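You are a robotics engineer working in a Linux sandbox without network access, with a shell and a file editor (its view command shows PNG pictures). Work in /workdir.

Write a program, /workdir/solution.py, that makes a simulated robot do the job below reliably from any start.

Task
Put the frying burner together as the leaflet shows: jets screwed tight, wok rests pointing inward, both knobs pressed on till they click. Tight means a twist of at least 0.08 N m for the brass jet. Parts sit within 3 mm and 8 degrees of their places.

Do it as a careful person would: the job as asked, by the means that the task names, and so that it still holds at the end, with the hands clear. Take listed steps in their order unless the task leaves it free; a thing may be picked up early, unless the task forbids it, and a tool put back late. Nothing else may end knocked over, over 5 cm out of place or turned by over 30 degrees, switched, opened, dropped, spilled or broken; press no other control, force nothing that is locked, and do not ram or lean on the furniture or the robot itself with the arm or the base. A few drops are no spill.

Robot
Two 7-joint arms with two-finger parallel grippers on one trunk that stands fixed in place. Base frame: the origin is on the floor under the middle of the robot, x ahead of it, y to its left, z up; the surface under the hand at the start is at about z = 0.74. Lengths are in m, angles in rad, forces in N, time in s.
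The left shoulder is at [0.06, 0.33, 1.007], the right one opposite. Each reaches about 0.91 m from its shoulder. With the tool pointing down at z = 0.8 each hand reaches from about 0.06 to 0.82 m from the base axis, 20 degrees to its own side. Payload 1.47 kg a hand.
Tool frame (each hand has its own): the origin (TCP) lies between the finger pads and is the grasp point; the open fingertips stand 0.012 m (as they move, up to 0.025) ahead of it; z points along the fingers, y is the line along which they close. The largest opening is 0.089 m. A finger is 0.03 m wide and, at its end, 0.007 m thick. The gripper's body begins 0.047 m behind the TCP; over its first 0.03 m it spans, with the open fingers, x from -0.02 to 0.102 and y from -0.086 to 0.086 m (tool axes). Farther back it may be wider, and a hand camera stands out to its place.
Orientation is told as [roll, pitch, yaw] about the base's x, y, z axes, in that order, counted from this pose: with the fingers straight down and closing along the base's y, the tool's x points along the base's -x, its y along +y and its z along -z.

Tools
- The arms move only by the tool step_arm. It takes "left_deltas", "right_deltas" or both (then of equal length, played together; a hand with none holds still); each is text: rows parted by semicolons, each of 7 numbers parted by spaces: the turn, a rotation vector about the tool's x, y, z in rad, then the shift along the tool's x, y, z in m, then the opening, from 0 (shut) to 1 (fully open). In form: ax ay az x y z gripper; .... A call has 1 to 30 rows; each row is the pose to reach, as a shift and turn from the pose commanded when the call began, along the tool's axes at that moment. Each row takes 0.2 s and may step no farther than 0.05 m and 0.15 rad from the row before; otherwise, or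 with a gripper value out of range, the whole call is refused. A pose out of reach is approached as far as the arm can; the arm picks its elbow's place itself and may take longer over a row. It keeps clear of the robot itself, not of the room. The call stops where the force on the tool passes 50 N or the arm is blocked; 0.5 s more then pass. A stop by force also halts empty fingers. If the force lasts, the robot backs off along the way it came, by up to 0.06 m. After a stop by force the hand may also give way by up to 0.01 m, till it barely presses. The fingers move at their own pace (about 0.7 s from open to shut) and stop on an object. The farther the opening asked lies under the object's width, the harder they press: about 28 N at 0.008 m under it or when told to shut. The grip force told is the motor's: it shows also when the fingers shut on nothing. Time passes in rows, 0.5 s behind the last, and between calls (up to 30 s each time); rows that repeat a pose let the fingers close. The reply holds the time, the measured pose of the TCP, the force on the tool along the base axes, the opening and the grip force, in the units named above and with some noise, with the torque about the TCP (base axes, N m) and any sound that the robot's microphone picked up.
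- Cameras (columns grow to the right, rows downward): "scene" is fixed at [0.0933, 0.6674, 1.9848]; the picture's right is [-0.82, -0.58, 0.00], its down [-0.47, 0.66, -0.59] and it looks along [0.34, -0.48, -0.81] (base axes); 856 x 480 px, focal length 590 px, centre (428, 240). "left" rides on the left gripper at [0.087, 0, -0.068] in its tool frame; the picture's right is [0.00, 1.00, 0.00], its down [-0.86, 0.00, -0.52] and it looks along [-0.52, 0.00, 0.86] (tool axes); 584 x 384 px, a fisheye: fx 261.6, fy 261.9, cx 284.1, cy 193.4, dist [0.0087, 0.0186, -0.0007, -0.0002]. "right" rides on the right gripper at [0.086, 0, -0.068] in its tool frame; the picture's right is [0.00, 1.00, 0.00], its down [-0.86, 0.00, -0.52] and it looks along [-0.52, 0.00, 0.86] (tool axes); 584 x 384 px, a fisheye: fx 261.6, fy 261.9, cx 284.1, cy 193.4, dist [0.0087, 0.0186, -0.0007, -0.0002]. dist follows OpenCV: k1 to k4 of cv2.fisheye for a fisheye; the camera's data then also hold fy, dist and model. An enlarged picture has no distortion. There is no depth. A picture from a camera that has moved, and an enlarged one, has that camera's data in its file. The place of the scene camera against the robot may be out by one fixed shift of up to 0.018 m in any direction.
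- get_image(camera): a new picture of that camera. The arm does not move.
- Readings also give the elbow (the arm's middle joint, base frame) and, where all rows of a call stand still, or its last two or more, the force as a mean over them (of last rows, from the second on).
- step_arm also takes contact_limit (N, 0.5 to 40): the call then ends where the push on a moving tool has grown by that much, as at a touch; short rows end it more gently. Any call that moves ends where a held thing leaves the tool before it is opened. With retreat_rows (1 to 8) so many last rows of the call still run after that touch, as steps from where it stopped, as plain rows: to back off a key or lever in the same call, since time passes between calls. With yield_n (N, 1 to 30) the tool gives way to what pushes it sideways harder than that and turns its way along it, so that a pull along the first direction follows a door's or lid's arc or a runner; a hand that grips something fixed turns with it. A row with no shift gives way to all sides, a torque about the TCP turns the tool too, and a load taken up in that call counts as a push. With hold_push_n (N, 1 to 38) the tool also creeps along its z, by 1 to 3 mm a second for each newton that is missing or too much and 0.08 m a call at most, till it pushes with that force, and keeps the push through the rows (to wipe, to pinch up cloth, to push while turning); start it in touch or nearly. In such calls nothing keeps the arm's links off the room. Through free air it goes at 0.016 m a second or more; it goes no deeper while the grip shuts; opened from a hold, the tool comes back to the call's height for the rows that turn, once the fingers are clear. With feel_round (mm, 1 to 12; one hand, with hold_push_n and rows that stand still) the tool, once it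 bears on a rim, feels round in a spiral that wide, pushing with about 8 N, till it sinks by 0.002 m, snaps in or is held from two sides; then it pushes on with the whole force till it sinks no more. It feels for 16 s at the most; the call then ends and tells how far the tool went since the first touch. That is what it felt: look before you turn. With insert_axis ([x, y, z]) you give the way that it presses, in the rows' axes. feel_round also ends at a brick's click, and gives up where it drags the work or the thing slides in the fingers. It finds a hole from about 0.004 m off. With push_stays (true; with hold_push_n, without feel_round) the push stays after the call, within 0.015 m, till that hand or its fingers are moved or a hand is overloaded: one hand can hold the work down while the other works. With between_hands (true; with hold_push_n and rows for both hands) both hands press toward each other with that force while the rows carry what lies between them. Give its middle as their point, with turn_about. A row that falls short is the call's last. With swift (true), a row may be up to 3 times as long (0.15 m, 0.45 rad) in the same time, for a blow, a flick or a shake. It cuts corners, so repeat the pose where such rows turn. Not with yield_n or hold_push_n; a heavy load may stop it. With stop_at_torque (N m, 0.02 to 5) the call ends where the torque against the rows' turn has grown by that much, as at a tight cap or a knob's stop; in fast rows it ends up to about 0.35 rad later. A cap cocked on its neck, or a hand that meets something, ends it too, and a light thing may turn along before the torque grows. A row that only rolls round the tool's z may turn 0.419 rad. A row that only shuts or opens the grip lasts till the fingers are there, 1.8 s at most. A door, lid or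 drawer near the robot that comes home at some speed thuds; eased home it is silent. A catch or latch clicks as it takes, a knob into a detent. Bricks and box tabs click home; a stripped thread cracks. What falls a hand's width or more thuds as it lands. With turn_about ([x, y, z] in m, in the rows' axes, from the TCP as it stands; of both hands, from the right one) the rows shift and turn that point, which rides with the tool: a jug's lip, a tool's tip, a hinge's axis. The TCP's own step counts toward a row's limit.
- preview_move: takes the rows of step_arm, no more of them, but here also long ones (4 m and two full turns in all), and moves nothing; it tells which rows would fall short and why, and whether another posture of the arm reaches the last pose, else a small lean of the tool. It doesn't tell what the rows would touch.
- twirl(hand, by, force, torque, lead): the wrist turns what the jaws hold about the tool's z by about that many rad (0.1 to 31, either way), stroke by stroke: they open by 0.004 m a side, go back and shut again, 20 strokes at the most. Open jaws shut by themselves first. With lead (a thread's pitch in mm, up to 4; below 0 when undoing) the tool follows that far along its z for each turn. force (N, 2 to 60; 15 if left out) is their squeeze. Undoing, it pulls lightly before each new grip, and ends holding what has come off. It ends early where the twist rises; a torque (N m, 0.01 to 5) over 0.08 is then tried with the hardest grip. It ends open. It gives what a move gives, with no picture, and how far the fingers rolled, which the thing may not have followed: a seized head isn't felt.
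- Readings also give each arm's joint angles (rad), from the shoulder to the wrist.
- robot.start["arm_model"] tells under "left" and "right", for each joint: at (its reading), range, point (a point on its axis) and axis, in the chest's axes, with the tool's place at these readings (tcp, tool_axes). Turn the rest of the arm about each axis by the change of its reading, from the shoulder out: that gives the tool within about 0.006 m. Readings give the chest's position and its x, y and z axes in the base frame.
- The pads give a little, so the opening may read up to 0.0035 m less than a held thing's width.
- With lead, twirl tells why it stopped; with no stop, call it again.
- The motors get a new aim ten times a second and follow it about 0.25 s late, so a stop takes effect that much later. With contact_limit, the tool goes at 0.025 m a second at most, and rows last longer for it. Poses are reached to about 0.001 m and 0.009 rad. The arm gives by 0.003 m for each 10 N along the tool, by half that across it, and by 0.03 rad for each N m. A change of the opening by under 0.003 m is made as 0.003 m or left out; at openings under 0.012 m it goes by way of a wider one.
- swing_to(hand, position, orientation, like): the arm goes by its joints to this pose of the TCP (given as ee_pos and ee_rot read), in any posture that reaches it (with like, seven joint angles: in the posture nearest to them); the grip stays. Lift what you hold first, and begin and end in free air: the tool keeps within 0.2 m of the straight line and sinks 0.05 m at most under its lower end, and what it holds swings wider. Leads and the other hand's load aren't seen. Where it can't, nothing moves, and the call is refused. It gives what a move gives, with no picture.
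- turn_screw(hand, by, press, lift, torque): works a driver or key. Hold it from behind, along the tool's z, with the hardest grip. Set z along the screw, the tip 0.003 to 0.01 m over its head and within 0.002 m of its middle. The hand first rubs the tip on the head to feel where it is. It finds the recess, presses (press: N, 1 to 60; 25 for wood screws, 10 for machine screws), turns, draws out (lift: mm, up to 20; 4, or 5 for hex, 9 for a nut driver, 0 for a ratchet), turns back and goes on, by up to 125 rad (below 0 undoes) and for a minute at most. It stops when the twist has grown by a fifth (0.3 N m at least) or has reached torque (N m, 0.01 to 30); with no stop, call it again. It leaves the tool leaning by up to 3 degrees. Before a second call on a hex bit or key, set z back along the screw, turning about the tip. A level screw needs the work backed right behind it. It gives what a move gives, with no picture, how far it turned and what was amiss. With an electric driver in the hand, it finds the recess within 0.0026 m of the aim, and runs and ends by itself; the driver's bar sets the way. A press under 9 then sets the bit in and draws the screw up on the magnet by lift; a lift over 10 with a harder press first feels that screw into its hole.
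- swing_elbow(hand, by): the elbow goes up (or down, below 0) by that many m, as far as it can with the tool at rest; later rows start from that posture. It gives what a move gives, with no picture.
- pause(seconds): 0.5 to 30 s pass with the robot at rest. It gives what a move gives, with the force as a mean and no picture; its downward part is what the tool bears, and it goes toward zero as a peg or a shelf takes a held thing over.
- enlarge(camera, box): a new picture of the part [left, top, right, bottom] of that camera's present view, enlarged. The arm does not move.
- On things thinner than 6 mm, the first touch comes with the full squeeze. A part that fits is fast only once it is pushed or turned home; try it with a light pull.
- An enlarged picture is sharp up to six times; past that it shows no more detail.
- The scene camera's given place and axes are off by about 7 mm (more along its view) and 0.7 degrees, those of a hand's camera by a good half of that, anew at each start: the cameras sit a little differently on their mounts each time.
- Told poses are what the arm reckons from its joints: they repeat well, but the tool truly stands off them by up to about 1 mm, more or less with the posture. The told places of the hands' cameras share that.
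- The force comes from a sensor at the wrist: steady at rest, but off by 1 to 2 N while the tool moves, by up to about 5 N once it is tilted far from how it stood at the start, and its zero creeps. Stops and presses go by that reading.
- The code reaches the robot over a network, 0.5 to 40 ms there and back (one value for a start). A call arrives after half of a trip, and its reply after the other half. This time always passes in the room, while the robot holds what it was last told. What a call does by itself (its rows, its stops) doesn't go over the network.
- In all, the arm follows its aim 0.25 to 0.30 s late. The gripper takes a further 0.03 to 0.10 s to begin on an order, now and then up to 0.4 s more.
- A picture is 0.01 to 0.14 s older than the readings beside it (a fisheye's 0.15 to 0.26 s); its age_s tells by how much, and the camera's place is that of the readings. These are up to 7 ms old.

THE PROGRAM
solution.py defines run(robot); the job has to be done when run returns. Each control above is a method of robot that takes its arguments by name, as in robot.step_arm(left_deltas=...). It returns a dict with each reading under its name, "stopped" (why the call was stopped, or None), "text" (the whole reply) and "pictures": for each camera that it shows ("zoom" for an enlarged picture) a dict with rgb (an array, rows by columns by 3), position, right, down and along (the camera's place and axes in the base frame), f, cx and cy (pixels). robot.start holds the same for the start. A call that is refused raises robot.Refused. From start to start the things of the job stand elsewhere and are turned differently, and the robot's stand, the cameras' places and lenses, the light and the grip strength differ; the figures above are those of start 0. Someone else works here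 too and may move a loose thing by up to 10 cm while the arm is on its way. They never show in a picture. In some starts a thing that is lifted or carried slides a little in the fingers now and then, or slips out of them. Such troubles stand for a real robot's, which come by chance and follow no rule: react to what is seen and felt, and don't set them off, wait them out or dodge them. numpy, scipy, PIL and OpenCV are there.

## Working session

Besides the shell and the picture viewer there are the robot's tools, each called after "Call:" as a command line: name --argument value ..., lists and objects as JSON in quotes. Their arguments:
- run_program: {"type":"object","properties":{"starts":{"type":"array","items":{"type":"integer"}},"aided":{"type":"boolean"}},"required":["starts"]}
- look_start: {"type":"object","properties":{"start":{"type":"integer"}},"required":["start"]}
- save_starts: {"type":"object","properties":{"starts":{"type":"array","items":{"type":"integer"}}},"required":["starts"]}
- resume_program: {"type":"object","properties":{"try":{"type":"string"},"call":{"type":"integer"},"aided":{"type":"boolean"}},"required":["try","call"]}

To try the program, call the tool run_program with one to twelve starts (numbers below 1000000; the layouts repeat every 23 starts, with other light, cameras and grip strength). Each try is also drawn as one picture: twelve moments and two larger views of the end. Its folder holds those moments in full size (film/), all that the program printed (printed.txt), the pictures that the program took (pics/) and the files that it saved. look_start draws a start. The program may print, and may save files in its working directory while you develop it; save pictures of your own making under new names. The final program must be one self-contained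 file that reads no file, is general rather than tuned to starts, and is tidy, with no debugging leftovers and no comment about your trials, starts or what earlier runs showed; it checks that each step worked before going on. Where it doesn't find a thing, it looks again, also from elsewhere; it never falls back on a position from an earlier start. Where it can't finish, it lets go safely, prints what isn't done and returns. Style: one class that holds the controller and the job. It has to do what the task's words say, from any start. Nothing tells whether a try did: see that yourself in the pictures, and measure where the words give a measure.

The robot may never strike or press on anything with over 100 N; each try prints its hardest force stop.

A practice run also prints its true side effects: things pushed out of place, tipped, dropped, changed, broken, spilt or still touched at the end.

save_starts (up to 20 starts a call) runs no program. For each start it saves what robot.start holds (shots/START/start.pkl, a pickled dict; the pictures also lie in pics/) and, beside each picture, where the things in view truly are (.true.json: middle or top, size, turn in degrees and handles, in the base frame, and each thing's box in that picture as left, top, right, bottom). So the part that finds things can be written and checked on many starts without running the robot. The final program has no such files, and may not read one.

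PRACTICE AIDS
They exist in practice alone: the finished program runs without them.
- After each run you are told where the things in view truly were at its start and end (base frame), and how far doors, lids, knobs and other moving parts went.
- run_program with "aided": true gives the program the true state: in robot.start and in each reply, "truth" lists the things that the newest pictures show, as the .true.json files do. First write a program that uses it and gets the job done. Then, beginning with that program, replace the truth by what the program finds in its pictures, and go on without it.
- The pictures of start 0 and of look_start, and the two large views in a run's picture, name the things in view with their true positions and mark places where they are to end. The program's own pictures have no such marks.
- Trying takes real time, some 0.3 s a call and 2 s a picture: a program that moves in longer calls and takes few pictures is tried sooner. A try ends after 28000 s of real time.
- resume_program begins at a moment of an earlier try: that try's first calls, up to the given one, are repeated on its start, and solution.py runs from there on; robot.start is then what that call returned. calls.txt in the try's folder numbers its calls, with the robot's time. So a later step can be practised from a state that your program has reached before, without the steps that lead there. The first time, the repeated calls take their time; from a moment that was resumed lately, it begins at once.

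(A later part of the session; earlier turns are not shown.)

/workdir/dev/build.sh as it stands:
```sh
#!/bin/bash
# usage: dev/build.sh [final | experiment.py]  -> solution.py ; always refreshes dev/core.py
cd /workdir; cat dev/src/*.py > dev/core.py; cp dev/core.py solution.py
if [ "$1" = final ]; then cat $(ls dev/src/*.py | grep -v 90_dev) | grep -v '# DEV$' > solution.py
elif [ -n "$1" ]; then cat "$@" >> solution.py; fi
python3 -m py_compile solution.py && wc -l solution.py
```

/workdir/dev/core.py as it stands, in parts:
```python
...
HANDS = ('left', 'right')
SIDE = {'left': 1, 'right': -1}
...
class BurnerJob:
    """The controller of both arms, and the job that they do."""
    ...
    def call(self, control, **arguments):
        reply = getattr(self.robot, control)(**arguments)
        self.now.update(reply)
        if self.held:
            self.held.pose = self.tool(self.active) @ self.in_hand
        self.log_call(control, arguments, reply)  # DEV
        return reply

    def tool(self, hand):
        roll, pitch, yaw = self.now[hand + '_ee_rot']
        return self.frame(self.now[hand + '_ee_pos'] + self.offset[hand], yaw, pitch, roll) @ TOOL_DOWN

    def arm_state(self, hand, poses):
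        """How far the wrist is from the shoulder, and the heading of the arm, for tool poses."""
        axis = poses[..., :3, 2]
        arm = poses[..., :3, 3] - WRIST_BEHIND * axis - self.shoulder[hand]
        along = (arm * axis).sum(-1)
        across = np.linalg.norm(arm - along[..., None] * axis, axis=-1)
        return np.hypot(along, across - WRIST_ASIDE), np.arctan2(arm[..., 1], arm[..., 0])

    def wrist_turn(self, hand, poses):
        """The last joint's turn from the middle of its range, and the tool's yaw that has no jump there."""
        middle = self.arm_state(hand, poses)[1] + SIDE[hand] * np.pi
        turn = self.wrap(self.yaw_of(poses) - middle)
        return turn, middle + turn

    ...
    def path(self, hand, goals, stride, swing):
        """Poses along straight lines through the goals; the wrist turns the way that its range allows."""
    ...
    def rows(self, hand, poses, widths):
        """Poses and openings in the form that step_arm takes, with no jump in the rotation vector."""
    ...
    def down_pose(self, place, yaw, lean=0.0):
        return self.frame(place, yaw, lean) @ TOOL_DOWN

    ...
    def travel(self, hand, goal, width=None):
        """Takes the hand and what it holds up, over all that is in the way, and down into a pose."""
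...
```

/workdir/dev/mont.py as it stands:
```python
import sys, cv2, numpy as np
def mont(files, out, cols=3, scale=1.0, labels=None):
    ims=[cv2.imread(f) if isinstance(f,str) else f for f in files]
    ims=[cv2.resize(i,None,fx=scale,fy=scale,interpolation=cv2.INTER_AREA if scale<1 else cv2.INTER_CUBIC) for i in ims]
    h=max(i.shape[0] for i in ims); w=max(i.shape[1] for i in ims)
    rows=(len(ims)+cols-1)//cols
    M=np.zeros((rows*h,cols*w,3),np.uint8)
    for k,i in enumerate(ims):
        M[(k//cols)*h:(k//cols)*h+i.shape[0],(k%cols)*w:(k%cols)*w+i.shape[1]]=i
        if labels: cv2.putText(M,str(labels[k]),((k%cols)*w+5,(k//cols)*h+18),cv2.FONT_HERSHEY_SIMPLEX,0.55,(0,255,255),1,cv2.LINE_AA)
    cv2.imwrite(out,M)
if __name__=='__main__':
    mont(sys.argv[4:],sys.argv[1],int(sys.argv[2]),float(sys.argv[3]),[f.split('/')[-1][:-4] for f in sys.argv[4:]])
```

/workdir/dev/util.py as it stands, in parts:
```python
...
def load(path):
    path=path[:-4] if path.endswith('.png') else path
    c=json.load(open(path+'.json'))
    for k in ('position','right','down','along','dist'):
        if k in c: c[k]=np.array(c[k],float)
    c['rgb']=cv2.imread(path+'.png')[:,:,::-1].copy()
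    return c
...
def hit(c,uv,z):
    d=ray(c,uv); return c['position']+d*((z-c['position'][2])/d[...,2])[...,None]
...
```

```bash
cd /workdir && cut -c1-230 runs/011_start4/log.txt | sed -n '1,175p'
```

```text
   2.6    . l 8 {'swift': True} [300.0 440.3 1039.1] F [-0.2, 0.0, -0.5] Tz 0 w 0.0887 el 1.246 left joints allow a turn about the tool's z of: [2.269, -6.283]
   4.0    . r 4 {'swift': True} [399.4 -250.4 979.7] F [-0.3, -0.2, -0.1] Tz 0 w 0.0887 el 1.24 right joints allow a turn about the tool's z of: [5.585, -1.745]
   6.8    . r 5 {'swift': True} [550.1 -220.2 979.9] F [-0.2, -0.4, 0.2] Tz 0.01 w 0.0887 el 1.284 right joints allow a turn about the tool's z of: [4.363, -2.443]
   9.9    . r 7 {'swift': True} [500.0 -329.7 980.0] F [-0.4, -0.1, -0.2] Tz 0 w 0.0887 el 1.296 right joints allow a turn about the tool's z of: [3.84, -2.967]
  13.0    . r 7 {'swift': True} [640.6 -400.1 979.6] F [-0.1, 0.0, 0.0] Tz 0.01 w 0.0887 el 1.243 right joints allow a turn about the tool's z of: [1.396, -5.061]
  15.7    . r 5 {'swift': True} [639.5 -359.8 979.6] F [-0.4, -0.2, -0.2] Tz 0.01 w 0.0887 el 1.253 right joints allow a turn about the tool's z of: [0.349, -6.283]
  16.7 blue 0.9975
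  18.8    . r 6 {'swift': True} [608.0 -99.3 930.0] F [-0.6, -0.3, -0.2] Tz 0 w 0.0887 el 1.23 right joints allow a turn about the tool's z of: [0.349, -6.109]
  22.1    . r 8 {'swift': True} [607.6 -100.4 930.4] F [-0.3, -0.2, 0.0] Tz 0 w 0.0887 el 1.205 right joints allow a turn about the tool's z of: [2.094, -4.363]
  25.4    . r 8 {'swift': True} [608.2 -99.8 930.0] F [-0.4, 0.1, -0.2] Tz 0 w 0.0887 el 1.171 right joints allow a turn about the tool's z of: [3.665, -2.618]
  28.8    . r 8 {'swift': True} [608.5 -100.1 929.8] F [-0.5, -0.3, -0.1] Tz 0.01 w 0.0887 el 1.138 right joints allow a turn about the tool's z of: [5.411, -1.047]
  31.1    . r 3 {'swift': True} [573.2 -115.5 900.4] F [-0.2, -0.1, 0.1] Tz 0.01 w 0.0887 el 1.178 right joints allow a turn about the tool's z of: [4.712, -1.396]
  32.1 base right [np.float64(0.8)] [666.5 -69.3 740.3] 0.0004083
  37.5    . r 9 {'swift': True} [569.8 -69.3 866.8] F [-0.5, -0.3, -0.2] Tz 0 w 0 el 1.145 right joints allow a turn about the tool's z of: [3.84, -2.618]
  38.2    . r 1 {'contact_limit': 8} [569.9 -69.4 864.6] F [-0.7, -0.4, -0.1] Tz 0.01 w 0 el 1.144 right joints allow a turn about the tool's z of: [3.84, -2.618]
  41.8    . r 16 {'contact_limit': 5} [569.1 -69.4 815.1] F [-0.4, -0.3, 0.9] Tz 0 w 0 el 1.126 right joints allow a turn about the tool's z of: [3.84, -2.618] | stopped in row 15 (right hand): TOUCH
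  44.0    . r 8  [570.1 -68.6 895.5] F [-0.7, -0.1, 0.1] Tz 0 w 0 el 1.155 right joints allow a turn about the tool's z of: [3.84, -2.618]
  44.0 touched right [666.5 -69.3 740.5] [0.1 -0.3 -11.5 -8.9 2.2 0.2] [0.80]
  47.4    . r 10 {'swift': True} [299.1 -438.6 1042.0] F [0.0, 0.0, 0.0] Tz 0 w 0.0887 el 1.076 right joints allow a turn about the tool's z of: [6.283, -2.443]
  47.4 travel error [1.6 -0.3 -2.0 2.0 -5.0 1.0]
  49.0    . l 5 {'swift': True} [399.5 248.9 979.8] F [-0.3, 0.5, -0.1] Tz 0 w 0.0887 el 1.295 left joints allow a turn about the tool's z of: [1.745, -6.283]
  51.7    . l 5 {'swift': True} [550.2 219.8 980.1] F [-0.3, 0.2, -0.3] Tz -0.01 w 0.0887 el 1.293 left joints allow a turn about the tool's z of: [1.571, -4.363]
  54.8    . l 7 {'swift': True} [500.2 330.0 980.7] F [-0.1, 0.0, -0.5] Tz -0.01 w 0.0887 el 1.304 left joints allow a turn about the tool's z of: [3.142, -2.967]
  57.9    . l 7 {'swift': True} [640.6 400.1 979.3] F [-0.3, 0.1, -0.5] Tz -0.01 w 0.0887 el 1.256 left joints allow a turn about the tool's z of: [4.538, -2.094]
  60.5    . l 5 {'swift': True} [639.7 359.3 979.7] F [-0.1, -0.1, -0.6] Tz -0.01 w 0.0887 el 1.258 left joints allow a turn about the tool's z of: [5.76, -0.873]
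  61.5 blue 1
  65.0    . l 8 {'swift': True} [607.0 -38.5 929.8] F [0.0, 0.2, -0.7] Tz 0 w 0.0887 el 1.192 left joints allow a turn about the tool's z of: [5.76, -0.698]
  69.1    . l 8 {'swift': True} [605.9 -40.3 929.6] F [-0.3, 0.1, -0.8] Tz -0.01 w 0.0887 el 1.192 left joints allow a turn about the tool's z of: [4.189, -2.443]
  72.4    . l 8 {'swift': True} [605.7 -40.1 930.0] F [-0.2, 0.1, -0.6] Tz 0 w 0.0887 el 1.188 left joints allow a turn about the tool's z of: [2.443, -4.189]
  75.8    . l 8 {'swift': True} [606.5 -39.5 930.0] F [-0.1, -0.1, -0.6] Tz -0.01 w 0.0887 el 1.176 left joints allow a turn about the tool's z of: [0.698, -5.934]
  78.1    . l 3 {'swift': True} [585.2 -25.8 900.6] F [-0.4, 0.0, -0.5] Tz -0.01 w 0.0887 el 1.255 left joints allow a turn about the tool's z of: [1.222, -6.283]
  79.2 base left [np.float64(0.8)] [666.1 -69.0 741.1] -9.905e-05
  84.3    . l 9 {'swift': True} [569.5 -68.7 866.7] F [-0.6, 0.2, -0.5] Tz 0 w 0 el 1.19 left joints allow a turn about the tool's z of: [2.618, -4.189]
  85.1    . l 1 {'contact_limit': 8} [569.1 -69.6 865.6] F [-0.2, 0.0, -0.5] Tz -0.01 w 0 el 1.188 left joints allow a turn about the tool's z of: [2.618, -4.189]
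  88.7    . l 16 {'contact_limit': 5} [570.0 -69.4 814.5] F [-0.1, 0.4, 0.3] Tz -0.01 w 0 el 1.174 left joints allow a turn about the tool's z of: [2.618, -4.189] | stopped in row 16 (left hand): TOUCH
  90.9    . l 8  [568.9 -68.7 894.7] F [-0.4, 0.1, -0.6] Tz 0 w 0 el 1.196 left joints allow a turn about the tool's z of: [2.443, -4.189]
  90.9 touched left [666.2 -69.0 739.9] [0.4 -2.3 3.2 -6.7 -4.8 1.5] [0.78]
  90.9 things 17 rack 0.59 0.532 -0.325 0.740; head 0.58 0.701 0.111 0.740; shield 0.77 0.674 0.310 0.740; seal 0.89 0.334 -0.124 0.740; red knob 0.78 0.636 -0.398 0.740; rest 0.63 0.668 -0.508 0.740; rest 0.64 0.691 -0.300 0.740;
  90.9 ==== seat seal
 106.1    . l 11 {'swift': True} [295.9 439.0 1038.5] F [0.0, 0.0, -0.4] Tz 0 w 0.0887 el 1.251 left joints allow a turn about the tool's z of: [2.443, -6.283]
 106.1 travel error [2.5 3.2 1.4 2.0 2.0 -6.0]
 106.1 plan seal right   0.3566 tilts 0 0 w 0.05 gaps 0.005 0.005 [333.6 -123.5 764.9] [666.4 -69.1 814.9]
 108.3    . r 8 {'swift': True} [333.3 -124.1 855.9] F [-0.1, -0.3, -0.2] Tz 0 w 0.06 el 1.277 right joints allow a turn about the tool's z of: [2.967, -3.84]
 111.5    . r 13 {'contact_limit': 8} [333.6 -123.8 791.7] F [-0.3, -0.1, 0.1] Tz 0.01 w 0.06 el 1.292 right joints allow a turn about the tool's z of: [2.967, -3.84]
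 112.5   fit001 seal 0.91 moved -0.2 -0.0 0.0 0.0 0.0 -1.4 true-est -1 -0 -0 tilt 0
 114.1    . r 2 {'contact_limit': 5} [333.4 -123.7 773.7] F [-0.3, 0.0, 0.1] Tz 0 w 0.06 el 1.294 right joints allow a turn about the tool's z of: [3.84, -3.84]
 115.3    . r 3 {'contact_limit': 5} [333.3 -123.6 765.3] F [-0.3, 0.2, 0.0] Tz 0 w 0.06 el 1.291 right joints allow a turn about the tool's z of: [2.967, -3.84]
 116.3   fit002 seal 0.83 moved 0.6 0.6 0.0 0.0 0.0 -3.1 true-est -2 -1 -0 tilt 0
 118.2    . r 2  [333.3 -123.6 765.3] F [-0.2, 0.1, 0.2] Tz 0 w 0.0503 el 1.292 right joints allow a turn about the tool's z of: [2.967, -3.84]
 118.2 gripped seal 0.0503 28 0.1374
 119.2   fit003 seal 0.84 moved 0.1 -0.8 0.0 0.0 0.0 -2.6 true-est -2 -1 -0 tilt 0
 121.0    . r 5  [333.3 -123.5 852.3] F [-0.2, -0.1, -0.4] Tz 0 w 0.0503 el 1.282 right joints allow a turn about the tool's z of: [2.967, -3.84]
 124.2    . r 13  [666.0 -68.4 852.0] F [-0.2, -0.1, -0.4] Tz 0 w 0.0503 el 1.147 right joints allow a turn about the tool's z of: [2.793, -3.316]
 125.0    . r 1 {'contact_limit': 8} [666.0 -68.8 850.1] F [-0.4, -0.1, -0.3] Tz 0 w 0.0503 el 1.147 right joints allow a turn about the tool's z of: [2.793, -3.316]
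 126.0   fit004 seal* 0.84 moved -0.5 -0.1 -0.5 -0.1 0.2 0.0 true-est -1 -0 -1 tilt 0
 126.0   fit005 base 0.61 moved 0.2 -0.1 0.0 0.0 0.0 0.0 
 127.6    . r 3 {'contact_limit': 5} [665.8 -69.7 840.9] F [0.2, -0.3, -0.2] Tz 0.01 w 0.0503 el 1.145 right joints allow a turn about the tool's z of: [2.793, -3.316]
 129.6    . r 7 {'contact_limit': 5} [666.7 -69.3 816.0] F [-0.7, -0.7, 3.2] Tz 0 w 0.0503 el 1.135 right joints allow a turn about the tool's z of: [2.793, -3.316]
 129.6 lowered seal 0.1788 [0.26 -0.13]
 130.7    . r 2  [666.7 -69.3 813.8] F [-0.3, 0.0, 0.0] Tz 0 w 0.0609 el 1.134 right joints allow a turn about the tool's z of: [2.793, -3.316]
 131.9    . r 3  [666.4 -69.6 842.3] F [-0.2, -0.5, -0.2] Tz 0 w 0.0609 el 1.144 right joints allow a turn about the tool's z of: [2.793, -3.316]
 132.9   fit006 base 0.71 moved -0.1 0.1 0.0 0.0 0.0 -0.0 
 132.9   fit007 seal 0.87 moved 0.4 -0.0 0.3 0.1 -0.0 -0.0 true-est -2 -1 -1 tilt 0
 132.9 seated seal 0.8696 [0.38 -0.01 0.30] 0.0962
 132.9 ==== seat head
 136.1    . r 1  [666.4 -69.9 857.4] F [-0.3, -0.5, -0.1] Tz 0.01 w 0.0609 el 1.148 right joints allow a turn about the tool's z of: [2.793, -3.316]
 138.9    . r 11 {'swift': True} [298.9 -438.8 1038.5] F [0.0, 0.0, 0.1] Tz 0 w 0.0887 el 1.12 right joints allow a turn about the tool's z of: [6.283, -2.443]
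 138.9 travel error [1.7 -0.7 2.0 -7.0 1.0 1.0]
 138.9 plan head left   0.6689 tilts 10 10 w 0.032 gaps 0.005 0.005 [699.2 113.1 783.9] [665.1 -66.7 841.9]
 141.8    . l 11 {'swift': True} [698.9 112.7 861.4] F [-0.3, -0.1, -0.5] Tz 0.01 w 0.0417 el 1.2 left joints allow a turn about the tool's z of: [2.967, -3.84]
 143.3    . l 5 {'contact_limit': 8} [699.6 113.3 838.5] F [0.0, 0.3, -0.3] Tz -0.01 w 0.0417 el 1.192 left joints allow a turn about the tool's z of: [2.967, -3.84]
 144.4   fit008 head 0.75 moved -0.6 0.0 0.0 0.0 0.0 0.1 true-est -1 -1 -0 tilt 0
 146.0    . l 2 {'contact_limit': 5} [698.5 113.5 822.3] F [0.7, 0.5, -0.4] Tz -0.03 w 0.0417 el 1.188 left joints allow a turn about the tool's z of: [2.967, -3.84]
 148.6    . l 10 {'contact_limit': 5} [699.2 113.6 784.0] F [0.0, 0.0, -0.3] Tz 0 w 0.0417 el 1.173 left joints allow a turn about the tool's z of: [3.142, -3.84]
 149.6   fit009 head 0.62 moved 0.5 -0.4 0.0 0.0 0.0 -0.1 true-est -1 -1 -0 tilt 0
 151.0    . l 2  [698.4 112.9 783.9] F [1.0, -1.4, -0.4] Tz 0.11 w 0.0316 el 1.173 left joints allow a turn about the tool's z of: [3.142, -3.84]
 151.0 gripped head 0.0316 27.7 0.4468
 152.0   fit010 head 0.70 moved -0.1 1.1 0.0 0.0 0.0 0.1 true-est -1 -1 -0 tilt 0
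 154.0    . l 5  [697.5 113.8 868.8] F [-0.4, 0.5, -7.9] Tz -0.01 w 0.0316 el 1.202 left joints allow a turn about the tool's z of: [2.967, -3.84]
 156.3    . l 8  [664.7 -67.3 876.9] F [-0.2, 0.2, -7.3] Tz 0 w 0.0316 el 1.147 left joints allow a turn about the tool's z of: [2.793, -3.84]
 157.4   fit011 head* 0.64 moved 0.2 -0.1 0.3 0.0 -0.1 -0.1 true-est -1 -1 -0 tilt 0
 157.4   fit012 base 0.67 moved -0.1 -0.1 0.0 0.0 0.0 0.1 
 159.4    . l 5 {'contact_limit': 5} [665.0 -66.7 858.9] F [-0.1, 0.1, -7.4] Tz 0 w 0.0316 el 1.143 left joints allow a turn about the tool's z of: [2.793, -3.84]
 161.0    . l 5 {'contact_limit': 5} [664.9 -67.4 841.7] F [-0.5, 0.3, -4.0] Tz -0.02 w 0.0316 el 1.138 left joints allow a turn about the tool's z of: [2.793, -3.84]
 161.0 lowered head 0.1328 [0.54 -0.39]
 162.2    . l 2  [664.9 -67.2 840.9] F [-0.1, 0.2, -0.2] Tz 0 w 0.0411 el 1.138 left joints allow a turn about the tool's z of: [2.793, -3.84]
 164.0    . l 6  [664.7 -67.2 897.2] F [0.2, 0.2, -0.2] Tz -0.01 w 0.0411 el 1.15 left joints allow a turn about the tool's z of: [2.793, -3.665]
 165.0   fit013 base 0.67 moved 0.1 0.0 0.0 0.0 0.0 0.0 
 165.0   fit014 head 0.74 moved 0.2 0.0 0.5 0.2 -0.0 -0.0 true-est -1 -1 -1 tilt 0
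 165.0 seated head 0.7396 [0.25 0.04 0.46] 0.2453
 165.0 ==== seat jet
 173.4    . l 12 {'swift': True} [299.3 438.9 1041.2] F [0.1, 0.0, -0.6] Tz 0 w 0.0884 el 1.252 left joints allow a turn about the tool's z of: [2.443, -6.283]
 173.4 plan jet right   0.3088 tilts 5 5 w 0.016 gaps 0.005 0.005 [752.9 -424.7 782.0] [699.8 -50.3 854.5]
 176.2    . r 10 {'swift': True} [752.1 -426.2 862.0] F [-0.6, 0.1, -0.3] Tz 0 w 0.0264 el 1.12 right joints allow a turn about the tool's z of: [2.967, -3.316]
 178.6    . r 9 {'contact_limit': 8} [752.3 -425.0 817.1] F [-0.3, 0.0, 0.0] Tz 0.01 w 0.0264 el 1.103 right joints allow a turn about the tool's z of: [2.967, -3.316]
 179.6   fit015 jet 0.79 moved -0.2 -0.5 0.0 0.0 0.0 36.6 true-est -0 0 -1 tilt 0
 179.6   fit016 jet 0.55 moved 0.0 -0.1 0.0 0.0 0.0 49.7 true-est -1 0 -1 tilt 0
 181.3    . r 2 {'contact_limit': 5} [752.6 -424.7 800.4] F [-0.5, 0.2, -0.1] Tz 0 w 0.0264 el 1.096 right joints allow a turn about the tool's z of: [2.967, -3.316]
 182.8    . r 5 {'contact_limit': 5} [752.6 -425.6 781.6] F [-0.3, -0.2, -0.2] Tz 0 w 0.0264 el 1.088 right joints allow a turn about the tool's z of: [2.967, -3.316]
 183.9   fit017 jet 0.67 moved 0.4 0.0 0.0 0.0 0.0 -0.5 true-est -1 0 -1 tilt 0
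 185.2    . r 2  [752.6 -425.5 781.9] F [-0.4, -0.3, -0.2] Tz 0.01 w 0.016 el 1.088 right joints allow a turn about the tool's z of: [2.967, -3.316]
 185.2 gripped jet 0.016 28 -0.655
 186.2   fit018 jet 0.67 moved -0.3 -0.1 0.0 0.0 0.0 0.7 true-est -1 1 -1 tilt 0
 188.3    . r 6  [751.8 -425.6 889.6] F [-0.1, -0.1, -0.5] Tz 0.01 w 0.016 el 1.125 right joints allow a turn about the tool's z of: [2.967, -3.316]
 191.8    . r 14  [699.1 -50.8 890.0] F [-0.1, -0.3, -0.7] Tz 0 w 0.016 el 1.123 right joints allow a turn about the tool's z of: [2.793, -3.316]
 192.8   fit019 jet* 0.70 moved -0.2 -0.1 0.1 0.1 -0.5 0.2 true-est -0 1 0 tilt 0
 192.8   fit020 head 0.61 moved 0.1 -0.2 0.0 -0.0 -0.0 -0.2 true-est -1 -0 -1 tilt 0
 194.8    . r 5 {'contact_limit': 5} [700.3 -50.8 870.7] F [-0.3, 0.1, -0.4] Tz -0.01 w 0.016 el 1.113 right joints allow a turn about the tool's z of: [2.793, -3.316]
 196.5    . r 5 {'contact_limit': 5} [700.0 -50.8 857.5] F [-1.5, 0.0, 0.2] Tz -0.01 w 0.016 el 1.109 right joints allow a turn about the tool's z of: [2.793, -3.316] | stopped in row 5 (right hand): TOUCH
 196.5 lowered jet 3.176 [-0.23 -0.10]
 197.7    . r 2  [700.0 -50.8 857.6] F [-0.3, 0.0, -0.4] Tz 0 w 0.0257 el 1.109 right joints allow a turn about the tool's z of: [2.793, -3.316]
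 199.1    . r 4  [700.1 -50.9 893.8] F [-0.2, -0.2, -0.4] Tz 0 w 0.0257 el 1.119 right joints allow a turn about the tool's z of: [2.793, -3.316]
 200.1   fit021 head 0.59 moved 0.3 0.1 0.0 0.0 0.0 -0.2 true-est -1 -1 -1 tilt 0
 200.1   fit022 jet 0.72 moved 0.1 -0.0 0.7 -0.2 -0.4 37.0 true-est -2 -0 -1 tilt 0
 200.1 seated jet 0.7203 [0.1 -0.0 4.0] 0.3433
 200.1 preview 23 right hand would fall short: row 3, 4, 5, 6, 7, 8, 9, 10, 11, 12, 13, 14, 15, 16, 17, 18, 19, 20, 21, 22, 23 (row 3: joint 1 at its end (1 is at the shoulder); short by 0.002 m and 0.332 rad; another posture of t
 200.1 preview 14 right hand would fall short: row 4, 5, 13, 14 (row 4: joint 1 at its end (1 is at the shoulder); short by 0.002 m and 0.314 rad; another posture of the arm reaches the last pose)
 200.1 preview 14 right hand would fall short: row 13, 14 (row 13: joint 1 at its end (1 is at the shoulder); short by 0.001 m and 0.209 rad; another posture of the arm reaches the last pose)
 200.1 preview 15 right hand would fall short: row 14, 15 (row 14: joint 1 at its end (1 is at the shoulder); short by 0.002 m and 0.175 rad; another posture of the arm reaches the last pose)
 200.1 preview 15 right hand would fall short: row 14, 15 (row 14: joint 1 at its end (1 is at the shoulder); short by 0.002 m and 0.175 rad; another posture of the arm reaches the last pose)
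 200.1 preview 15 right hand would fall short: row 14, 15 (row 14: joint 1 at its end (1 is at the shoulder); short by 0.004 m and 0.314 rad; another posture of the arm reaches the last pose)
 200.1 preview 9 right hand would fall short: row 2, 3, 4, 5, 6 (row 2: joint 1 at its end (1 is at the shoulder); short by 0.001 m and 0.332 rad; another posture of the arm reaches the last pose)
 200.1 preview 11 right hand would fall short: row 2, 3, 4, 5, 6, 10, 11 (row 2: joint 1 at its end (1 is at the shoulder); short by 0.001 m and 0.367 rad; another posture of the arm reaches the last pose)
 200.1 SETBACK no hand can turn the jet
 202.2   fit023 head 0.60 moved -0.0 0.0 0.0 0.0 -0.0 -0.0 true-est -1 -1 -1 tilt 0
 202.2   fit024 jet 0.72 moved -0.0 0.1 -0.0 0.0 -0.0 -0.1 true-est -2 -0 -1 tilt 0
 202.2 seated jet 0.723 [0.0 0.1 4.0] 0.3549
 202.2 preview 23 right hand would fall short: row 3, 4, 5, 6, 7, 8, 9, 10, 11, 12, 13, 14, 15, 16, 17, 18, 19, 20, 21, 22, 23 (row 3: joint 1 at its end (1 is at the shoulder); short by 0.002 m and 0.332 rad; another posture of t
 202.2 preview 14 right hand would fall short: row 4, 5, 13, 14 (row 4: joint 1 at its end (1 is at the shoulder); short by 0.002 m and 0.314 rad; another posture of the arm reaches the last pose)
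 202.2 preview 14 right hand would fall short: row 13, 14 (row 13: joint 1 at its end (1 is at the shoulder); short by 0.001 m and 0.209 rad; another posture of the arm reaches the last pose)
 202.2 preview 15 right hand would fall short: row 14, 15 (row 14: joint 1 at its end (1 is at the shoulder); short by 0.002 m and 0.175 rad; another posture of the arm reaches the last pose)
 202.2 preview 15 right hand would fall short: row 14, 15 (row 14: joint 1 at its end (1 is at the shoulder); short by 0.002 m and 0.175 rad; another posture of the arm reaches the last pose)
 202.2 preview 15 right hand would fall short: row 14, 15 (row 14: joint 1 at its end (1 is at the shoulder); short by 0.004 m and 0.314 rad; another posture of the arm reaches the last pose)
 202.2 preview 9 right hand would fall short: row 2, 3, 4, 5, 6 (row 2: joint 1 at its end (1 is at the shoulder); short by 0.001 m and 0.332 rad; another posture of the arm reaches the last pose)
 202.2 preview 11 right hand would fall short: row 2, 3, 4, 5, 6, 10, 11 (row 2: joint 1 at its end (1 is at the shoulder); short by 0.001 m and 0.367 rad; another posture of the arm reaches the last pose)
 202.2 SETBACK no hand can turn the jet
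 204.4   fit025 head 0.60 moved 0.0 -0.1 0.0 -0.0 0.0 -0.0 true-est -1 -1 -1 tilt 0
 204.4   fit026 jet 0.72 moved -0.0 -0.1 -0.0 -0.0 0.0 -0.0 true-est -2 -0 -1 tilt 0
 204.4 seated jet 0.7223 [0.0 -0.0 4.0] 0.3507
 204.4 preview 23 right hand would fall short: row 3, 4, 5, 6, 7, 8, 9, 10, 11, 12, 13, 14, 15, 16, 17, 18, 19, 20, 21, 22, 23 (row 3: joint 1 at its end (1 is at the shoulder); short by 0.002 m and 0.332 rad; another posture of t
 204.4 preview 14 right hand would fall short: row 4, 5, 13, 14 (row 4: joint 1 at its end (1 is at the shoulder); short by 0.002 m and 0.314 rad; another posture of the arm reaches the last pose)
 204.4 preview 14 right hand would fall short: row 13, 14 (row 13: joint 1 at its end (1 is at the shoulder); short by 0.001 m and 0.209 rad; another posture of the arm reaches the last pose)
 204.4 preview 15 right hand would fall short: row 14, 15 (row 14: joint 1 at its end (1 is at the shoulder); short by 0.001 m and 0.175 rad; another posture of the arm reaches the last pose)
 204.4 preview 15 right hand would fall short: row 14, 15 (row 14: joint 1 at its end (1 is at the shoulder); short by 0.002 m and 0.175 rad; another posture of the arm reaches the last pose)
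 204.4 preview 15 right hand would fall short: row 14, 15 (row 14: joint 1 at its end (1 is at the shoulder); short by 0.004 m and 0.314 rad; another posture of the arm reaches the last pose)
 204.4 preview 9 right hand would fall short: row 2, 3, 4, 5, 6 (row 2: joint 1 at its end (1 is at the shoulder); short by 0.001 m and 0.332 rad; another posture of the arm reaches the last pose)
 204.4 preview 11 right hand would fall short: row 2, 3, 4, 5, 6, 10, 11 (row 2: joint 1 at its end (1 is at the shoulder); short by 0.002 m and 0.367 rad; another posture of the arm reaches the last pose)
 204.4 SETBACK no hand can turn the jet
 206.7   fit027 head 0.60 moved 0.1 -0.0 0.0 0.0 -0.0 0.0 true-est -1 -1 -1 tilt 0
 206.7   fit028 jet 0.72 moved 0.0 0.0 0.0 -0.0 0.0 0.0 true-est -2 -0 -1 tilt 0
 206.7 seated jet 0.7245 [0.0 0.0 4.0] 0.3164
 206.7 preview 23 right hand would fall short: row 3, 4, 5, 6, 7, 8, 9, 10, 11, 12, 13, 14, 15, 16, 17, 18, 19, 20, 21, 22, 23 (row 3: joint 1 at its end (1 is at the shoulder); short by 0.002 m and 0.332 rad; another posture of t
 206.7 preview 14 right hand would fall short: row 4, 5, 13, 14 (row 4: joint 1 at its end (1 is at the shoulder); short by 0.002 m and 0.314 rad; another posture of the arm reaches the last pose)
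 206.7 preview 14 right hand would fall short: row 13, 14 (row 13: joint 1 at its end (1 is at the shoulder); short by 0.001 m and 0.209 rad; another posture of the arm reaches the last pose)
 206.7 preview 15 right hand would fall short: row 14, 15 (row 14: joint 1 at its end (1 is at the shoulder); short by 0.002 m and 0.175 rad; another posture of the arm reaches the last pose)
 206.7 preview 15 right hand would fall short: row 14, 15 (row 14: joint 1 at its end (1 is at the shoulder); short by 0.002 m and 0.175 rad; another posture of the arm reaches the last pose)
 206.7 preview 15 right hand would fall short: row 14, 15 (row 14: joint 1 at its end (1 is at the shoulder); short by 0.004 m and 0.314 rad; another posture of the arm reaches the last pose)
 206.7 preview 9 right hand would fall short: row 2, 3, 4, 5, 6 (row 2: joint 1 at its end (1 is at the shoulder); short by 0.001 m and 0.332 rad; another posture of the arm reaches the last pose)
 206.7 preview 11 right hand would fall short: row 2, 3, 4, 5, 6, 10, 11 (row 2: joint 1 at its end (1 is at the shoulder); short by 0.001 m and 0.367 rad; another posture of the arm reaches the last pose)
 206.7 SETBACK no hand can turn the jet
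 208.9   fit029 head 0.60 moved 0.0 0.0 0.0 -0.0 0.0 -0.0 true-est -1 -1 -1 tilt 0
 208.9   fit030 jet 0.72 moved 0.0 0.0 0.1 0.0 -0.0 0.0 true-est -2 -0 -1 tilt 0
 208.9 seated jet 0.7242 [0.1 0.0 4.0] 0.3255
 208.9 preview 23 right hand would fall short: row 3, 4, 5, 6, 7, 8, 9, 10, 11, 12, 13, 14, 15, 16, 17, 18, 19, 20, 21, 22, 23 (row 3: joint 1 at its end (1 is at the shoulder); short by 0.002 m and 0.332 rad; another posture of t
 208.9 preview 14 right hand would fall short: row 4, 5, 13, 14 (row 4: joint 1 at its end (1 is at the shoulder); short by 0.001 m and 0.314 rad; another posture of the arm reaches the last pose)
 208.9 preview 14 right hand would fall short: row 13, 14 (row 13: joint 1 at its end (1 is at the shoulder); short by 0.001 m and 0.209 rad; another posture of the arm reaches the last pose)
 208.9 preview 15 right hand would fall short: row 14, 15 (row 14: joint 1 at its end (1 is at the shoulder); short by 0.002 m and 0.175 rad; another posture of the arm reaches the last pose)
 208.9 preview 15 right hand would fall short: row 14, 15 (row 14: joint 1 at its end (1 is at the shoulder); short by 0.002 m and 0.175 rad; another posture of the arm reaches the last pose)
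 208.9 preview 15 right hand would fall short: row 14, 15 (row 14: joint 1 at its end (1 is at the shoulder); short by 0.004 m and 0.314 rad; another posture of the arm reaches the last pose)
 208.9 preview 9 right hand would fall short: row 2, 3, 4, 5, 6 (row 2: joint 1 at its end (1 is at the shoulder); short by 0.001 m and 0.332 rad; another posture of the arm reaches the last pose)
 208.9 preview 11 right hand would fall short: row 2, 3, 4, 5, 6, 10, 11 (row 2: joint 1 at its end (1 is at the shoulder); short by 0.001 m and 0.367 rad; another posture of the arm reaches the last pose)
 208.9 SETBACK no hand can turn the jet
 211.1   fit031 head 0.59 moved -0.1 0.1 0.0 -0.0 0.0 -0.0 true-est -1 -1 -1 tilt 0
 211.1   fit032 jet 0.72 moved 0.0 0.0 0.0 0.0 0.0 0.0 true-est -2 -0 -1 tilt 0
 211.1 seated jet 0.7188 [0.1 0.0 4.0] 0.3235
```

```bash
cd /workdir && python3 - <<'EOF'
import pickle
s=pickle.load(open('shots/4/start.pkl','rb'))
for h in ('left','right'): print(h,s['arm_model'][h])
print([k for k in s])
EOF
grep -n preview runs/011_start4/calls.txt | cut -c1-100 | head -6; grep -m2 preview runs/011_start4/log.txt
```

```text
left {'at': [0.58887, -0.16371, 0.10681, 1.95686, 0.01745, 1.34617, -2.45044], 'range': [[-3.05433, 3.05433], [-2.02458, 2.05949], [-3.05433, 3.05433], [-0.05236, 3.15905], [-3.05433, 3.05433], [-1.65806, 3.10669], [-3.05433, 3.05433]], 'point': [[0.06, 0.33, 0.0], [0.06, 0.33, 0.0], [0.0203, 0.3565, 0.2891], [0.06, 0.3233, 0.2976], [0.3299, 0.0986, 0.2974], [0.3299, 0.0986, 0.2974], [0.3886, 0.0501, 0.2005]], 'axis': [[0.0, 0.0, -1.0], [0.5555, 0.8315, 0.0], [0.1356, -0.0906, -0.9866], [0.6398, 0.7684, 0.0174], [-0.7519, 0.621, 0.2213], [0.6369, 0.771, 0.0003], [-0.0013, 0.0007, 1.0]], 'slides': [False, False, False, False, False, False, False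], 'tcp': [0.3888, 0.05, 0.0507], 'tool_axes': [[-1.0, -0.0007, -0.0013], [-0.0007, 1.0, -0.0007], [0.0013, -0.0007, -1.0]]}
right {'at': [1.58057, -0.72658, -0.91403, 1.89455, -0.56077, 1.71793, -2.42322], 'range': [[-3.05433, 3.05433], [-2.02458, 2.05949], [-3.05433, 3.05433], [-0.05236, 3.15905], [-3.05433, 3.05433], [-1.65806, 3.10669], [-3.05433, 3.05433]], 'point': [[0.06, -0.33, 0.0], [0.06, -0.33, 0.0], [0.0619, -0.5246, 0.219], [0.1032, -0.5003, 0.2403], [0.3781, -0.3146, 0.3555], [0.3781, -0.3146, 0.3555], [0.4353, -0.2646, 0.2585]], 'axis': [[0.0, 0.0, 1.0], [-1.0, -0.0097, 0.0], [0.0065, -0.6643, 0.7474], [-0.6163, 0.586, 0.5262], [0.7445, 0.6512, 0.1468], [-0.6584, 0.7527, 0.0001], [0.0001, 0.0002, -1.0]], 'slides': [False, False, False, False, False, False, False], 'tcp': [0.4353, -0.2645, 0.1087], 'tool_axes': [[-1.0, -0.0003, -0.0001], [-0.0003, 1.0, 0.0002], [0.0001, 0.0002, -1.0]]}
['stopped', 'text', 't', 'left_ee_pos', 'left_ee_rot', 'left_contact_force', 'left_wrist_torque', 'left_width', 'left_finger_force', 'left_joint angles', 'left_elbow', 'right_ee_pos', 'right_ee_rot', 'right_contact_force', 'right_wrist_torque', 'right_width', 'right_finger_force', 'right_joint angles', 'right_elbow', 'chest position', 'chest axes', 'pictures', 'arm_model']
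82:82 106.1 s preview_move
111:111 138.9 s preview_move
138:138 173.5 s preview_move
164:164 201.0 s preview_move
165:165 201.0 s preview_move
166:166 201.0 s preview_move
 200.1 preview 23 right hand would fall short: row 3, 4, 5, 6, 7, 8, 9, 10, 11, 12, 13, 14, 15, 16, 17, 18, 19, 20, 21, 22, 23 (row 3: joint 1 at its end (1 is at the shoulder); short by 0.002 m and 0.332 rad; another posture of the arm reaches the last pose)
 200.1 preview 14 right hand would fall short: row 4, 5, 13, 14 (row 4: joint 1 at its end (1 is at the shoulder); short by 0.002 m and 0.314 rad; another posture of the arm reaches the last pose)
```

```bash
cd /workdir/dev && cat > exp2.py <<'EOF'


def run(robot):
    import pickle
    np.set_printoptions(precision=3,suppress=True,linewidth=200)
    st=pickle.load(open('/workdir/shots/4/start.pkl','rb')) if 0 else None
    robot.start.setdefault('pictures',{})
    print([k for k in robot.start])
    j=BurnerJob(robot); h='right'
    def show(t): print(t,j.now[h+'_joint angles'],j.now[h+'_elbow'],j.now[h+'_ee_pos'],j.now[h+'_ee_rot'],j.wrist_turn(h,j.tool(h))[0].round(2),j.now['text'].split('\n')[-1][:200])
    show('now')
    P=j.tool(h)[:3,3]
    def tests():
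        hd=j.arm_state(h,j.tool(h))[1]
        for turn in (2.7,2.3,-2.3,-2.7):
            g=j.down_pose(P,hd-np.pi+turn)
            for stride in (0.03,0.1):
                poses=j.path(h,[g],stride,4*stride)
                r=robot.preview_move(right_deltas=j.rows(h,poses,[.02]*len(poses)))
                print(turn,len(poses),r['text'][-160:])
    tests()
    j.call('swing_elbow',hand=h,by=0.3); show('swung')
    j.aim[h]=j.tool(h)
    tests()
EOF
cd .. && dev/build.sh dev/exp2.py
```

```text
1528 solution.py
```

Call:
resume_program --try "011_start4" --call 161

```text
start 4: the program ran to its end; ended at 202 s after 19 calls; force stops 0; side effects: none; picture: runs/012_start4/film.png
truly, at the start (base frame, m): fibre seal middle [0.332, -0.124, 0.744], turned -113.0 degrees; burner head middle [0.7, 0.11, 0.766], turned 49.0 degrees; flame spreader middle [0.365, 0.003, 0.755], turned 29.0 degrees; wind shield middle [0.673, 0.309, 0.76], turned 152.0 degrees; wok rest middle [0.666, -0.521, 0.781], turned 87.0 degrees; wok rest middle [0.555, -0.474, 0.781], turned -148.0 degrees; wok rest middle [0.427, -0.327, 0.781], turned 84.0 degrees; wok rest middle [0.679, -0.306, 0.781], turned 27.0 degrees; brass jet middle [0.69, -0.399, 0.755], turned -65.0 degrees; brass jet middle [0.754, -0.425, 0.755], turned -177.0 degrees; brass jet middle [0.643, -0.245, 0.755], turned 157.0 degrees; brass jet middle [0.51, 0.016, 0.755], turned 149.0 degrees; brass jet middle [0.377, -0.336, 0.755], turned -60.0 degrees; brass jet middle [0.702, -0.256, 0.755], turned -80.0 degrees; red valve knob middle [0.635, -0.399, 0.756], turned 131.0 degrees; black valve knob middle [0.504, 0.155, 0.756], turned -16.0 degrees
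truly, at the end (base frame, m): burner head middle [0.666, -0.07, 0.824], turned 30.0 degrees; flame spreader middle [0.365, 0.003, 0.755], turned 29.0 degrees; wind shield middle [0.673, 0.309, 0.76], turned 152.0 degrees; wok rest middle [0.666, -0.521, 0.781], turned 87.0 degrees; wok rest middle [0.555, -0.474, 0.781], turned -148.0 degrees; wok rest middle [0.427, -0.327, 0.781], turned 84.0 degrees; wok rest middle [0.679, -0.306, 0.781], turned 27.0 degrees; brass jet middle [0.69, -0.399, 0.755], turned -65.0 degrees; brass jet middle [0.7, -0.05, 0.831], turned -143.0 degrees; brass jet middle [0.643, -0.245, 0.755], turned 157.0 degrees; brass jet middle [0.51, 0.016, 0.755], turned 149.0 degrees; brass jet middle [0.377, -0.336, 0.755], turned -60.0 degrees; brass jet middle [0.702, -0.256, 0.755], turned -80.0 degrees; red valve knob middle [0.635, -0.399, 0.756], turned 131.0 degrees; black valve knob middle [0.504, 0.155, 0.756], turned -16.0 degrees; leaflet middle [0.904, -0.157, 0.873], turned -91.0 degrees
t 1 at its end (1 is at the shoulder); short by 0.001 m and 0.122 rad; another posture of the arm reaches the last pose)
2.3 6  fall short: row 3, 4, 5, 6 (row 3: joint 1 at its end (1 is at the shoulder); short by 0.002 m and 0.332 rad; another posture of the arm reaches the last pose)
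-2.3 21  15, 16, 17, 18, 19, 20, 21 (row 7: joint 1 at its end (1 is at the shoulder); short by 0.001 m and 0.052 rad; another posture of the arm reaches the last pose)
-2.3 7 ll short: row 3, 4, 5, 6, 7 (row 3: joint 1 at its end (1 is at the shoulder); short by 0.001 m and 0.279 rad; another posture of the arm reaches the last pose)
-2.7 25  19, 20, 21, 22, 23, 24, 25 (row 8: joint 1 at its end (1 is at the shoulder); short by 0.001 m and 0.105 rad; another posture of the arm reaches the last pose)
-2.7 8 short: row 3, 4, 5, 6, 7, 8 (row 3: joint 1 at its end (1 is at the shoulder); short by 0.001 m and 0.209 rad; another posture of the arm reaches the last pose)
swung [3.06, -1.094, -2.061, 0.99, -0.916, 1.391, 0.23] [0.3351, -0.306, 1.1188] [0.7, -0.051, 0.8935] [-0.011, 0.08, -2.62] 0.12 chest axes: [[1.0, 0.0, 0.0], [0.0, 1.0, 0.0], [0.0, 0.0, 1.0]]
2.7 23  17, 18, 19, 20, 21, 22, 23 (row 7: joint 1 at its end (1 is at the shoulder); short by 0.001 m and 0.052 rad; another posture of the arm reaches the last pose)
2.7 7 ll short: row 3, 4, 5, 6, 7 (row 3: joint 1 at its end (1 is at the shoulder); short by 0.001 m and 0.367 rad; another posture of the arm reaches the last pose)
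2.3 19  13, 14, 15, 16, 17, 18, 19 (row 7: joint 1 at its end (1 is at the shoulder); short by 0.001 m and 0.122 rad; another posture of the arm reaches the last pose)
2.3 6  fall short: row 3, 4, 5, 6 (row 3: joint 1 at its end (1 is at the shoulder); short by 0.002 m and 0.332 rad; another posture of the arm reaches the last pose)
-2.3 21  15, 16, 17, 18, 19, 20, 21 (row 7: joint 1 at its end (1 is at the shoulder); short by 0.001 m and 0.052 rad; another posture of the arm reaches the last pose)
-2.3 7 ll short: row 3, 4, 5, 6, 7 (row 3: joint 1 at its end (1 is at the shoulder); short by 0.001 m and 0.279 rad; another posture of the arm reaches the last pose)
-2.7 25  19, 20, 21, 22, 23, 24, 25 (row 8: joint 1 at its end (1 is at the shoulder); short by 0.001 m and 0.105 rad; another posture of the arm reaches the last pose)
-2.7 8 short: row 3, 4, 5, 6, 7, 8 (row 3: joint 1 at its end (1 is at the shoulder); short by 0.001 m and 0.209 rad; another posture of the arm reaches the last pose)
```

```bash
cd /workdir/dev && python3 - <<'EOF'
from util import *
for i in (0,5):
    c=load(f'/workdir/shots/{i}/pics/000_scene')
    if i==0: print(hit(c,np.array([[413,65],[660,178],[0,432],[480,479]]),.74).round(2))
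EOF
cat > exp2.py <<'EOF'


def run(robot):
    np.set_printoptions(precision=2,suppress=True,linewidth=200)
    j=BurnerJob(robot)
    def off(h):
        hd=j.arm_state(h,j.tool(h))[1]; e=np.array(j.now[h+'_elbow'])-j.shoulder[h]
        return round(float(SIDE[h]*(e[1]*np.cos(hd)-e[0]*np.sin(hd))),2)
    def show(h,t): print(t,j.now['t'],np.array(j.now[h+'_joint angles']),'off',off(h),np.array(j.now[h+'_ee_pos'][:2]),j.now['stopped'] or '')
    for h in HANDS:
        show(h,'start')
        P=[0.30,0.44*SIDE[h],1.04]
        try:
            r=j.call('swing_to',hand=h,position=P,orientation=[0,0,1.2*SIDE[h]],like=[-0.43,-0.6,0,2.2,0,1.5,-2.4])
        except robot.Refused as e: print(e)
        j.aim[h]=j.tool(h); show(h,'swung')
    h='right'; rng=np.random.default_rng(1)
    for mode in (0,1):
        for k in range(8):
            p=(rng.uniform(.33,.42),rng.uniform(-.42,-.15),.93) if k%2 else (rng.uniform(.55,.66),rng.uniform(-.4,0),.93)
            hd=np.arctan2(p[1]+.33,p[0]-.06)
            if mode and abs(off(h))>.04:
                j.call('swing_elbow',hand=h,by=.3); j.aim[h]=j.tool(h); show(h,'   el')
            j.travel(h,j.down_pose(p,hd-np.pi+rng.uniform(-2.5,2.5))); show(h,mode)
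EOF
cd .. && dev/build.sh dev/exp2.py
```

```text
[[ 1.06 -0.62  0.74]
 [ 0.2  -0.62  0.74]
 [ 1.06  0.86  0.74]
 [ 0.18  0.36  0.74]]
1528 solution.py
```

Call:
run_program --starts '[4]' --aided true

```text
start 4: the program ran to its end; ended at 42 s after 19 calls; force stops 0; side effects: none; picture: runs/013_start4/film.png
truly, at the start (base frame, m): fibre seal middle [0.332, -0.124, 0.744], turned -113.0 degrees; burner head middle [0.7, 0.11, 0.766], turned 49.0 degrees; flame spreader middle [0.365, 0.003, 0.755], turned 29.0 degrees; wind shield middle [0.673, 0.309, 0.76], turned 152.0 degrees; wok rest middle [0.666, -0.521, 0.781], turned 87.0 degrees; wok rest middle [0.555, -0.474, 0.781], turned -148.0 degrees; wok rest middle [0.427, -0.327, 0.781], turned 84.0 degrees; wok rest middle [0.679, -0.306, 0.781], turned 27.0 degrees; brass jet middle [0.69, -0.399, 0.755], turned -65.0 degrees; brass jet middle [0.754, -0.425, 0.755], turned -177.0 degrees; brass jet middle [0.643, -0.245, 0.755], turned 157.0 degrees; brass jet middle [0.51, 0.016, 0.755], turned 149.0 degrees; brass jet middle [0.377, -0.336, 0.755], turned -60.0 degrees; brass jet middle [0.702, -0.256, 0.755], turned -80.0 degrees; red valve knob middle [0.635, -0.399, 0.756], turned 131.0 degrees; black valve knob middle [0.504, 0.155, 0.756], turned -16.0 degrees
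truly, at the end (base frame, m): fibre seal middle [0.332, -0.124, 0.744], turned -113.0 degrees; burner head middle [0.7, 0.11, 0.766], turned 49.0 degrees; flame spreader middle [0.365, 0.003, 0.755], turned 29.0 degrees; wind shield middle [0.673, 0.309, 0.76], turned 152.0 degrees; wok rest middle [0.666, -0.521, 0.781], turned 87.0 degrees; wok rest middle [0.555, -0.474, 0.781], turned -148.0 degrees; wok rest middle [0.427, -0.327, 0.781], turned 84.0 degrees; wok rest middle [0.679, -0.306, 0.781], turned 27.0 degrees; brass jet middle [0.69, -0.399, 0.755], turned -65.0 degrees; brass jet middle [0.754, -0.425, 0.755], turned -177.0 degrees; brass jet middle [0.643, -0.245, 0.755], turned 157.0 degrees; brass jet middle [0.51, 0.016, 0.755], turned 149.0 degrees; brass jet middle [0.377, -0.336, 0.755], turned -60.0 degrees; brass jet middle [0.702, -0.256, 0.755], turned -80.0 degrees; red valve knob middle [0.635, -0.399, 0.756], turned 131.0 degrees; black valve knob middle [0.504, 0.155, 0.756], turned -16.0 degrees
start 0.0 [ 0.59 -0.16  0.11  1.96  0.02  1.35 -2.45] off -0.01 [0.39 0.05] 
swung 2.2 [-0.18 -0.77 -0.17  2.46 -0.12  1.44 -2.23] off 0.05 [0.3  0.44] 
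start 2.2 [ 1.58 -0.73 -0.92  1.89 -0.56  1.72 -2.42] off 0.18 [ 0.44 -0.26] 
swung 4.9 [-0.18 -0.77 -0.17  2.46 -0.12  1.44 -2.23] off 0.05 [ 0.3  -0.44] 
0 8.3 [ 0.12  0.65  0.57  1.34 -0.35  1.25  1.97] off 0.06 [ 0.61 -0.02] 
0 10.6 [-0.41 -0.37  0.37  2.49  0.15  1.    0.26] off -0.04 [ 0.41 -0.34] 
0 12.5 [-0.26  0.48  0.53  1.58 -0.26  1.16 -0.09] off 0.05 [ 0.64 -0.24] 
0 14.7 [-0.15 -0.66  0.5   2.66  0.34  1.1  -0.48] off -0.1 [ 0.33 -0.22] 
0 16.7 [-0.16  0.52  0.76  1.6  -0.38  1.18  1.22] off 0.07 [ 0.59 -0.08] 
0 18.9 [-0.58 -0.53  0.38  2.61  0.23  1.04  0.29] off -0.06 [ 0.37 -0.38] 
0 21.5 [-0.33  0.2   0.42  1.93 -0.1   1.03 -1.18] off 0.02 [ 0.57 -0.3 ] 
0 23.3 [-0.22 -0.6   0.34  2.66  0.21  1.06 -2.59] off -0.06 [ 0.35 -0.29] 
   el 24.4 [ 0.05 -0.57  0.08  2.67  0.05  1.04 -2.44] off -0.01 [ 0.36 -0.29] 
1 26.9 [ 0.2   0.62  0.22  1.3  -0.13  1.24 -0.13] off 0.02 [ 0.66 -0.11] 
1 29.3 [-0.12 -0.56 -0.04  2.66 -0.01  1.04 -2.34] off 0.01 [ 0.35 -0.38] 
1 31.4 [-0.15  0.29  0.12  1.78 -0.04  1.07 -0.59] off 0.01 [ 0.61 -0.35] 
1 33.6 [ 0.01 -0.38  0.2   2.52  0.09  1.   -2.16] off -0.02 [ 0.4  -0.25] 
1 36.1 [-0.05  0.19  0.35  1.92 -0.08  1.04  0.26] off 0.02 [ 0.55 -0.19] 
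1 38.5 [ 0.13 -0.62  0.16  2.7   0.1   1.06 -1.85] off -0.03 [ 0.34 -0.25] 
1 40.3 [-0.01  0.32  0.08  1.74 -0.03  1.09 -1.68] off 0.01 [ 0.62 -0.3 ] 
1 41.9 [ 0.03 -0.49  0.11  2.61  0.06  1.01 -1.32] off -0.02 [ 0.38 -0.28]
```

```bash
cd /workdir; head -22 runs/013_start4/printed.txt
```

```text
start 0.0 [ 0.59 -0.16  0.11  1.96  0.02  1.35 -2.45] off -0.01 [0.39 0.05] 
swung 2.2 [-0.18 -0.77 -0.17  2.46 -0.12  1.44 -2.23] off 0.05 [0.3  0.44] 
start 2.2 [ 1.58 -0.73 -0.92  1.89 -0.56  1.72 -2.42] off 0.18 [ 0.44 -0.26] 
swung 4.9 [-0.18 -0.77 -0.17  2.46 -0.12  1.44 -2.23] off 0.05 [ 0.3  -0.44] 
0 8.3 [ 0.12  0.65  0.57  1.34 -0.35  1.25  1.97] off 0.06 [ 0.61 -0.02] 
0 10.6 [-0.41 -0.37  0.37  2.49  0.15  1.    0.26] off -0.04 [ 0.41 -0.34] 
0 12.5 [-0.26  0.48  0.53  1.58 -0.26  1.16 -0.09] off 0.05 [ 0.64 -0.24] 
0 14.7 [-0.15 -0.66  0.5   2.66  0.34  1.1  -0.48] off -0.1 [ 0.33 -0.22] 
0 16.7 [-0.16  0.52  0.76  1.6  -0.38  1.18  1.22] off 0.07 [ 0.59 -0.08] 
0 18.9 [-0.58 -0.53  0.38  2.61  0.23  1.04  0.29] off -0.06 [ 0.37 -0.38] 
0 21.5 [-0.33  0.2   0.42  1.93 -0.1   1.03 -1.18] off 0.02 [ 0.57 -0.3 ] 
0 23.3 [-0.22 -0.6   0.34  2.66  0.21  1.06 -2.59] off -0.06 [ 0.35 -0.29] 
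   el 24.4 [ 0.05 -0.57  0.08  2.67  0.05  1.04 -2.44] off -0.01 [ 0.36 -0.29] 
1 26.9 [ 0.2   0.62  0.22  1.3  -0.13  1.24 -0.13] off 0.02 [ 0.66 -0.11] 
1 29.3 [-0.12 -0.56 -0.04  2.66 -0.01  1.04 -2.34] off 0.01 [ 0.35 -0.38] 
1 31.4 [-0.15  0.29  0.12  1.78 -0.04  1.07 -0.59] off 0.01 [ 0.61 -0.35] 
1 33.6 [ 0.01 -0.38  0.2   2.52  0.09  1.   -2.16] off -0.02 [ 0.4  -0.25] 
1 36.1 [-0.05  0.19  0.35  1.92 -0.08  1.04  0.26] off 0.02 [ 0.55 -0.19] 
1 38.5 [ 0.13 -0.62  0.16  2.7   0.1   1.06 -1.85] off -0.03 [ 0.34 -0.25] 
1 40.3 [-0.01  0.32  0.08  1.74 -0.03  1.09 -1.68] off 0.01 [ 0.62 -0.3 ] 
1 41.9 [ 0.03 -0.49  0.11  2.61  0.06  1.01 -1.32] off -0.02 [ 0.38 -0.28] 
```

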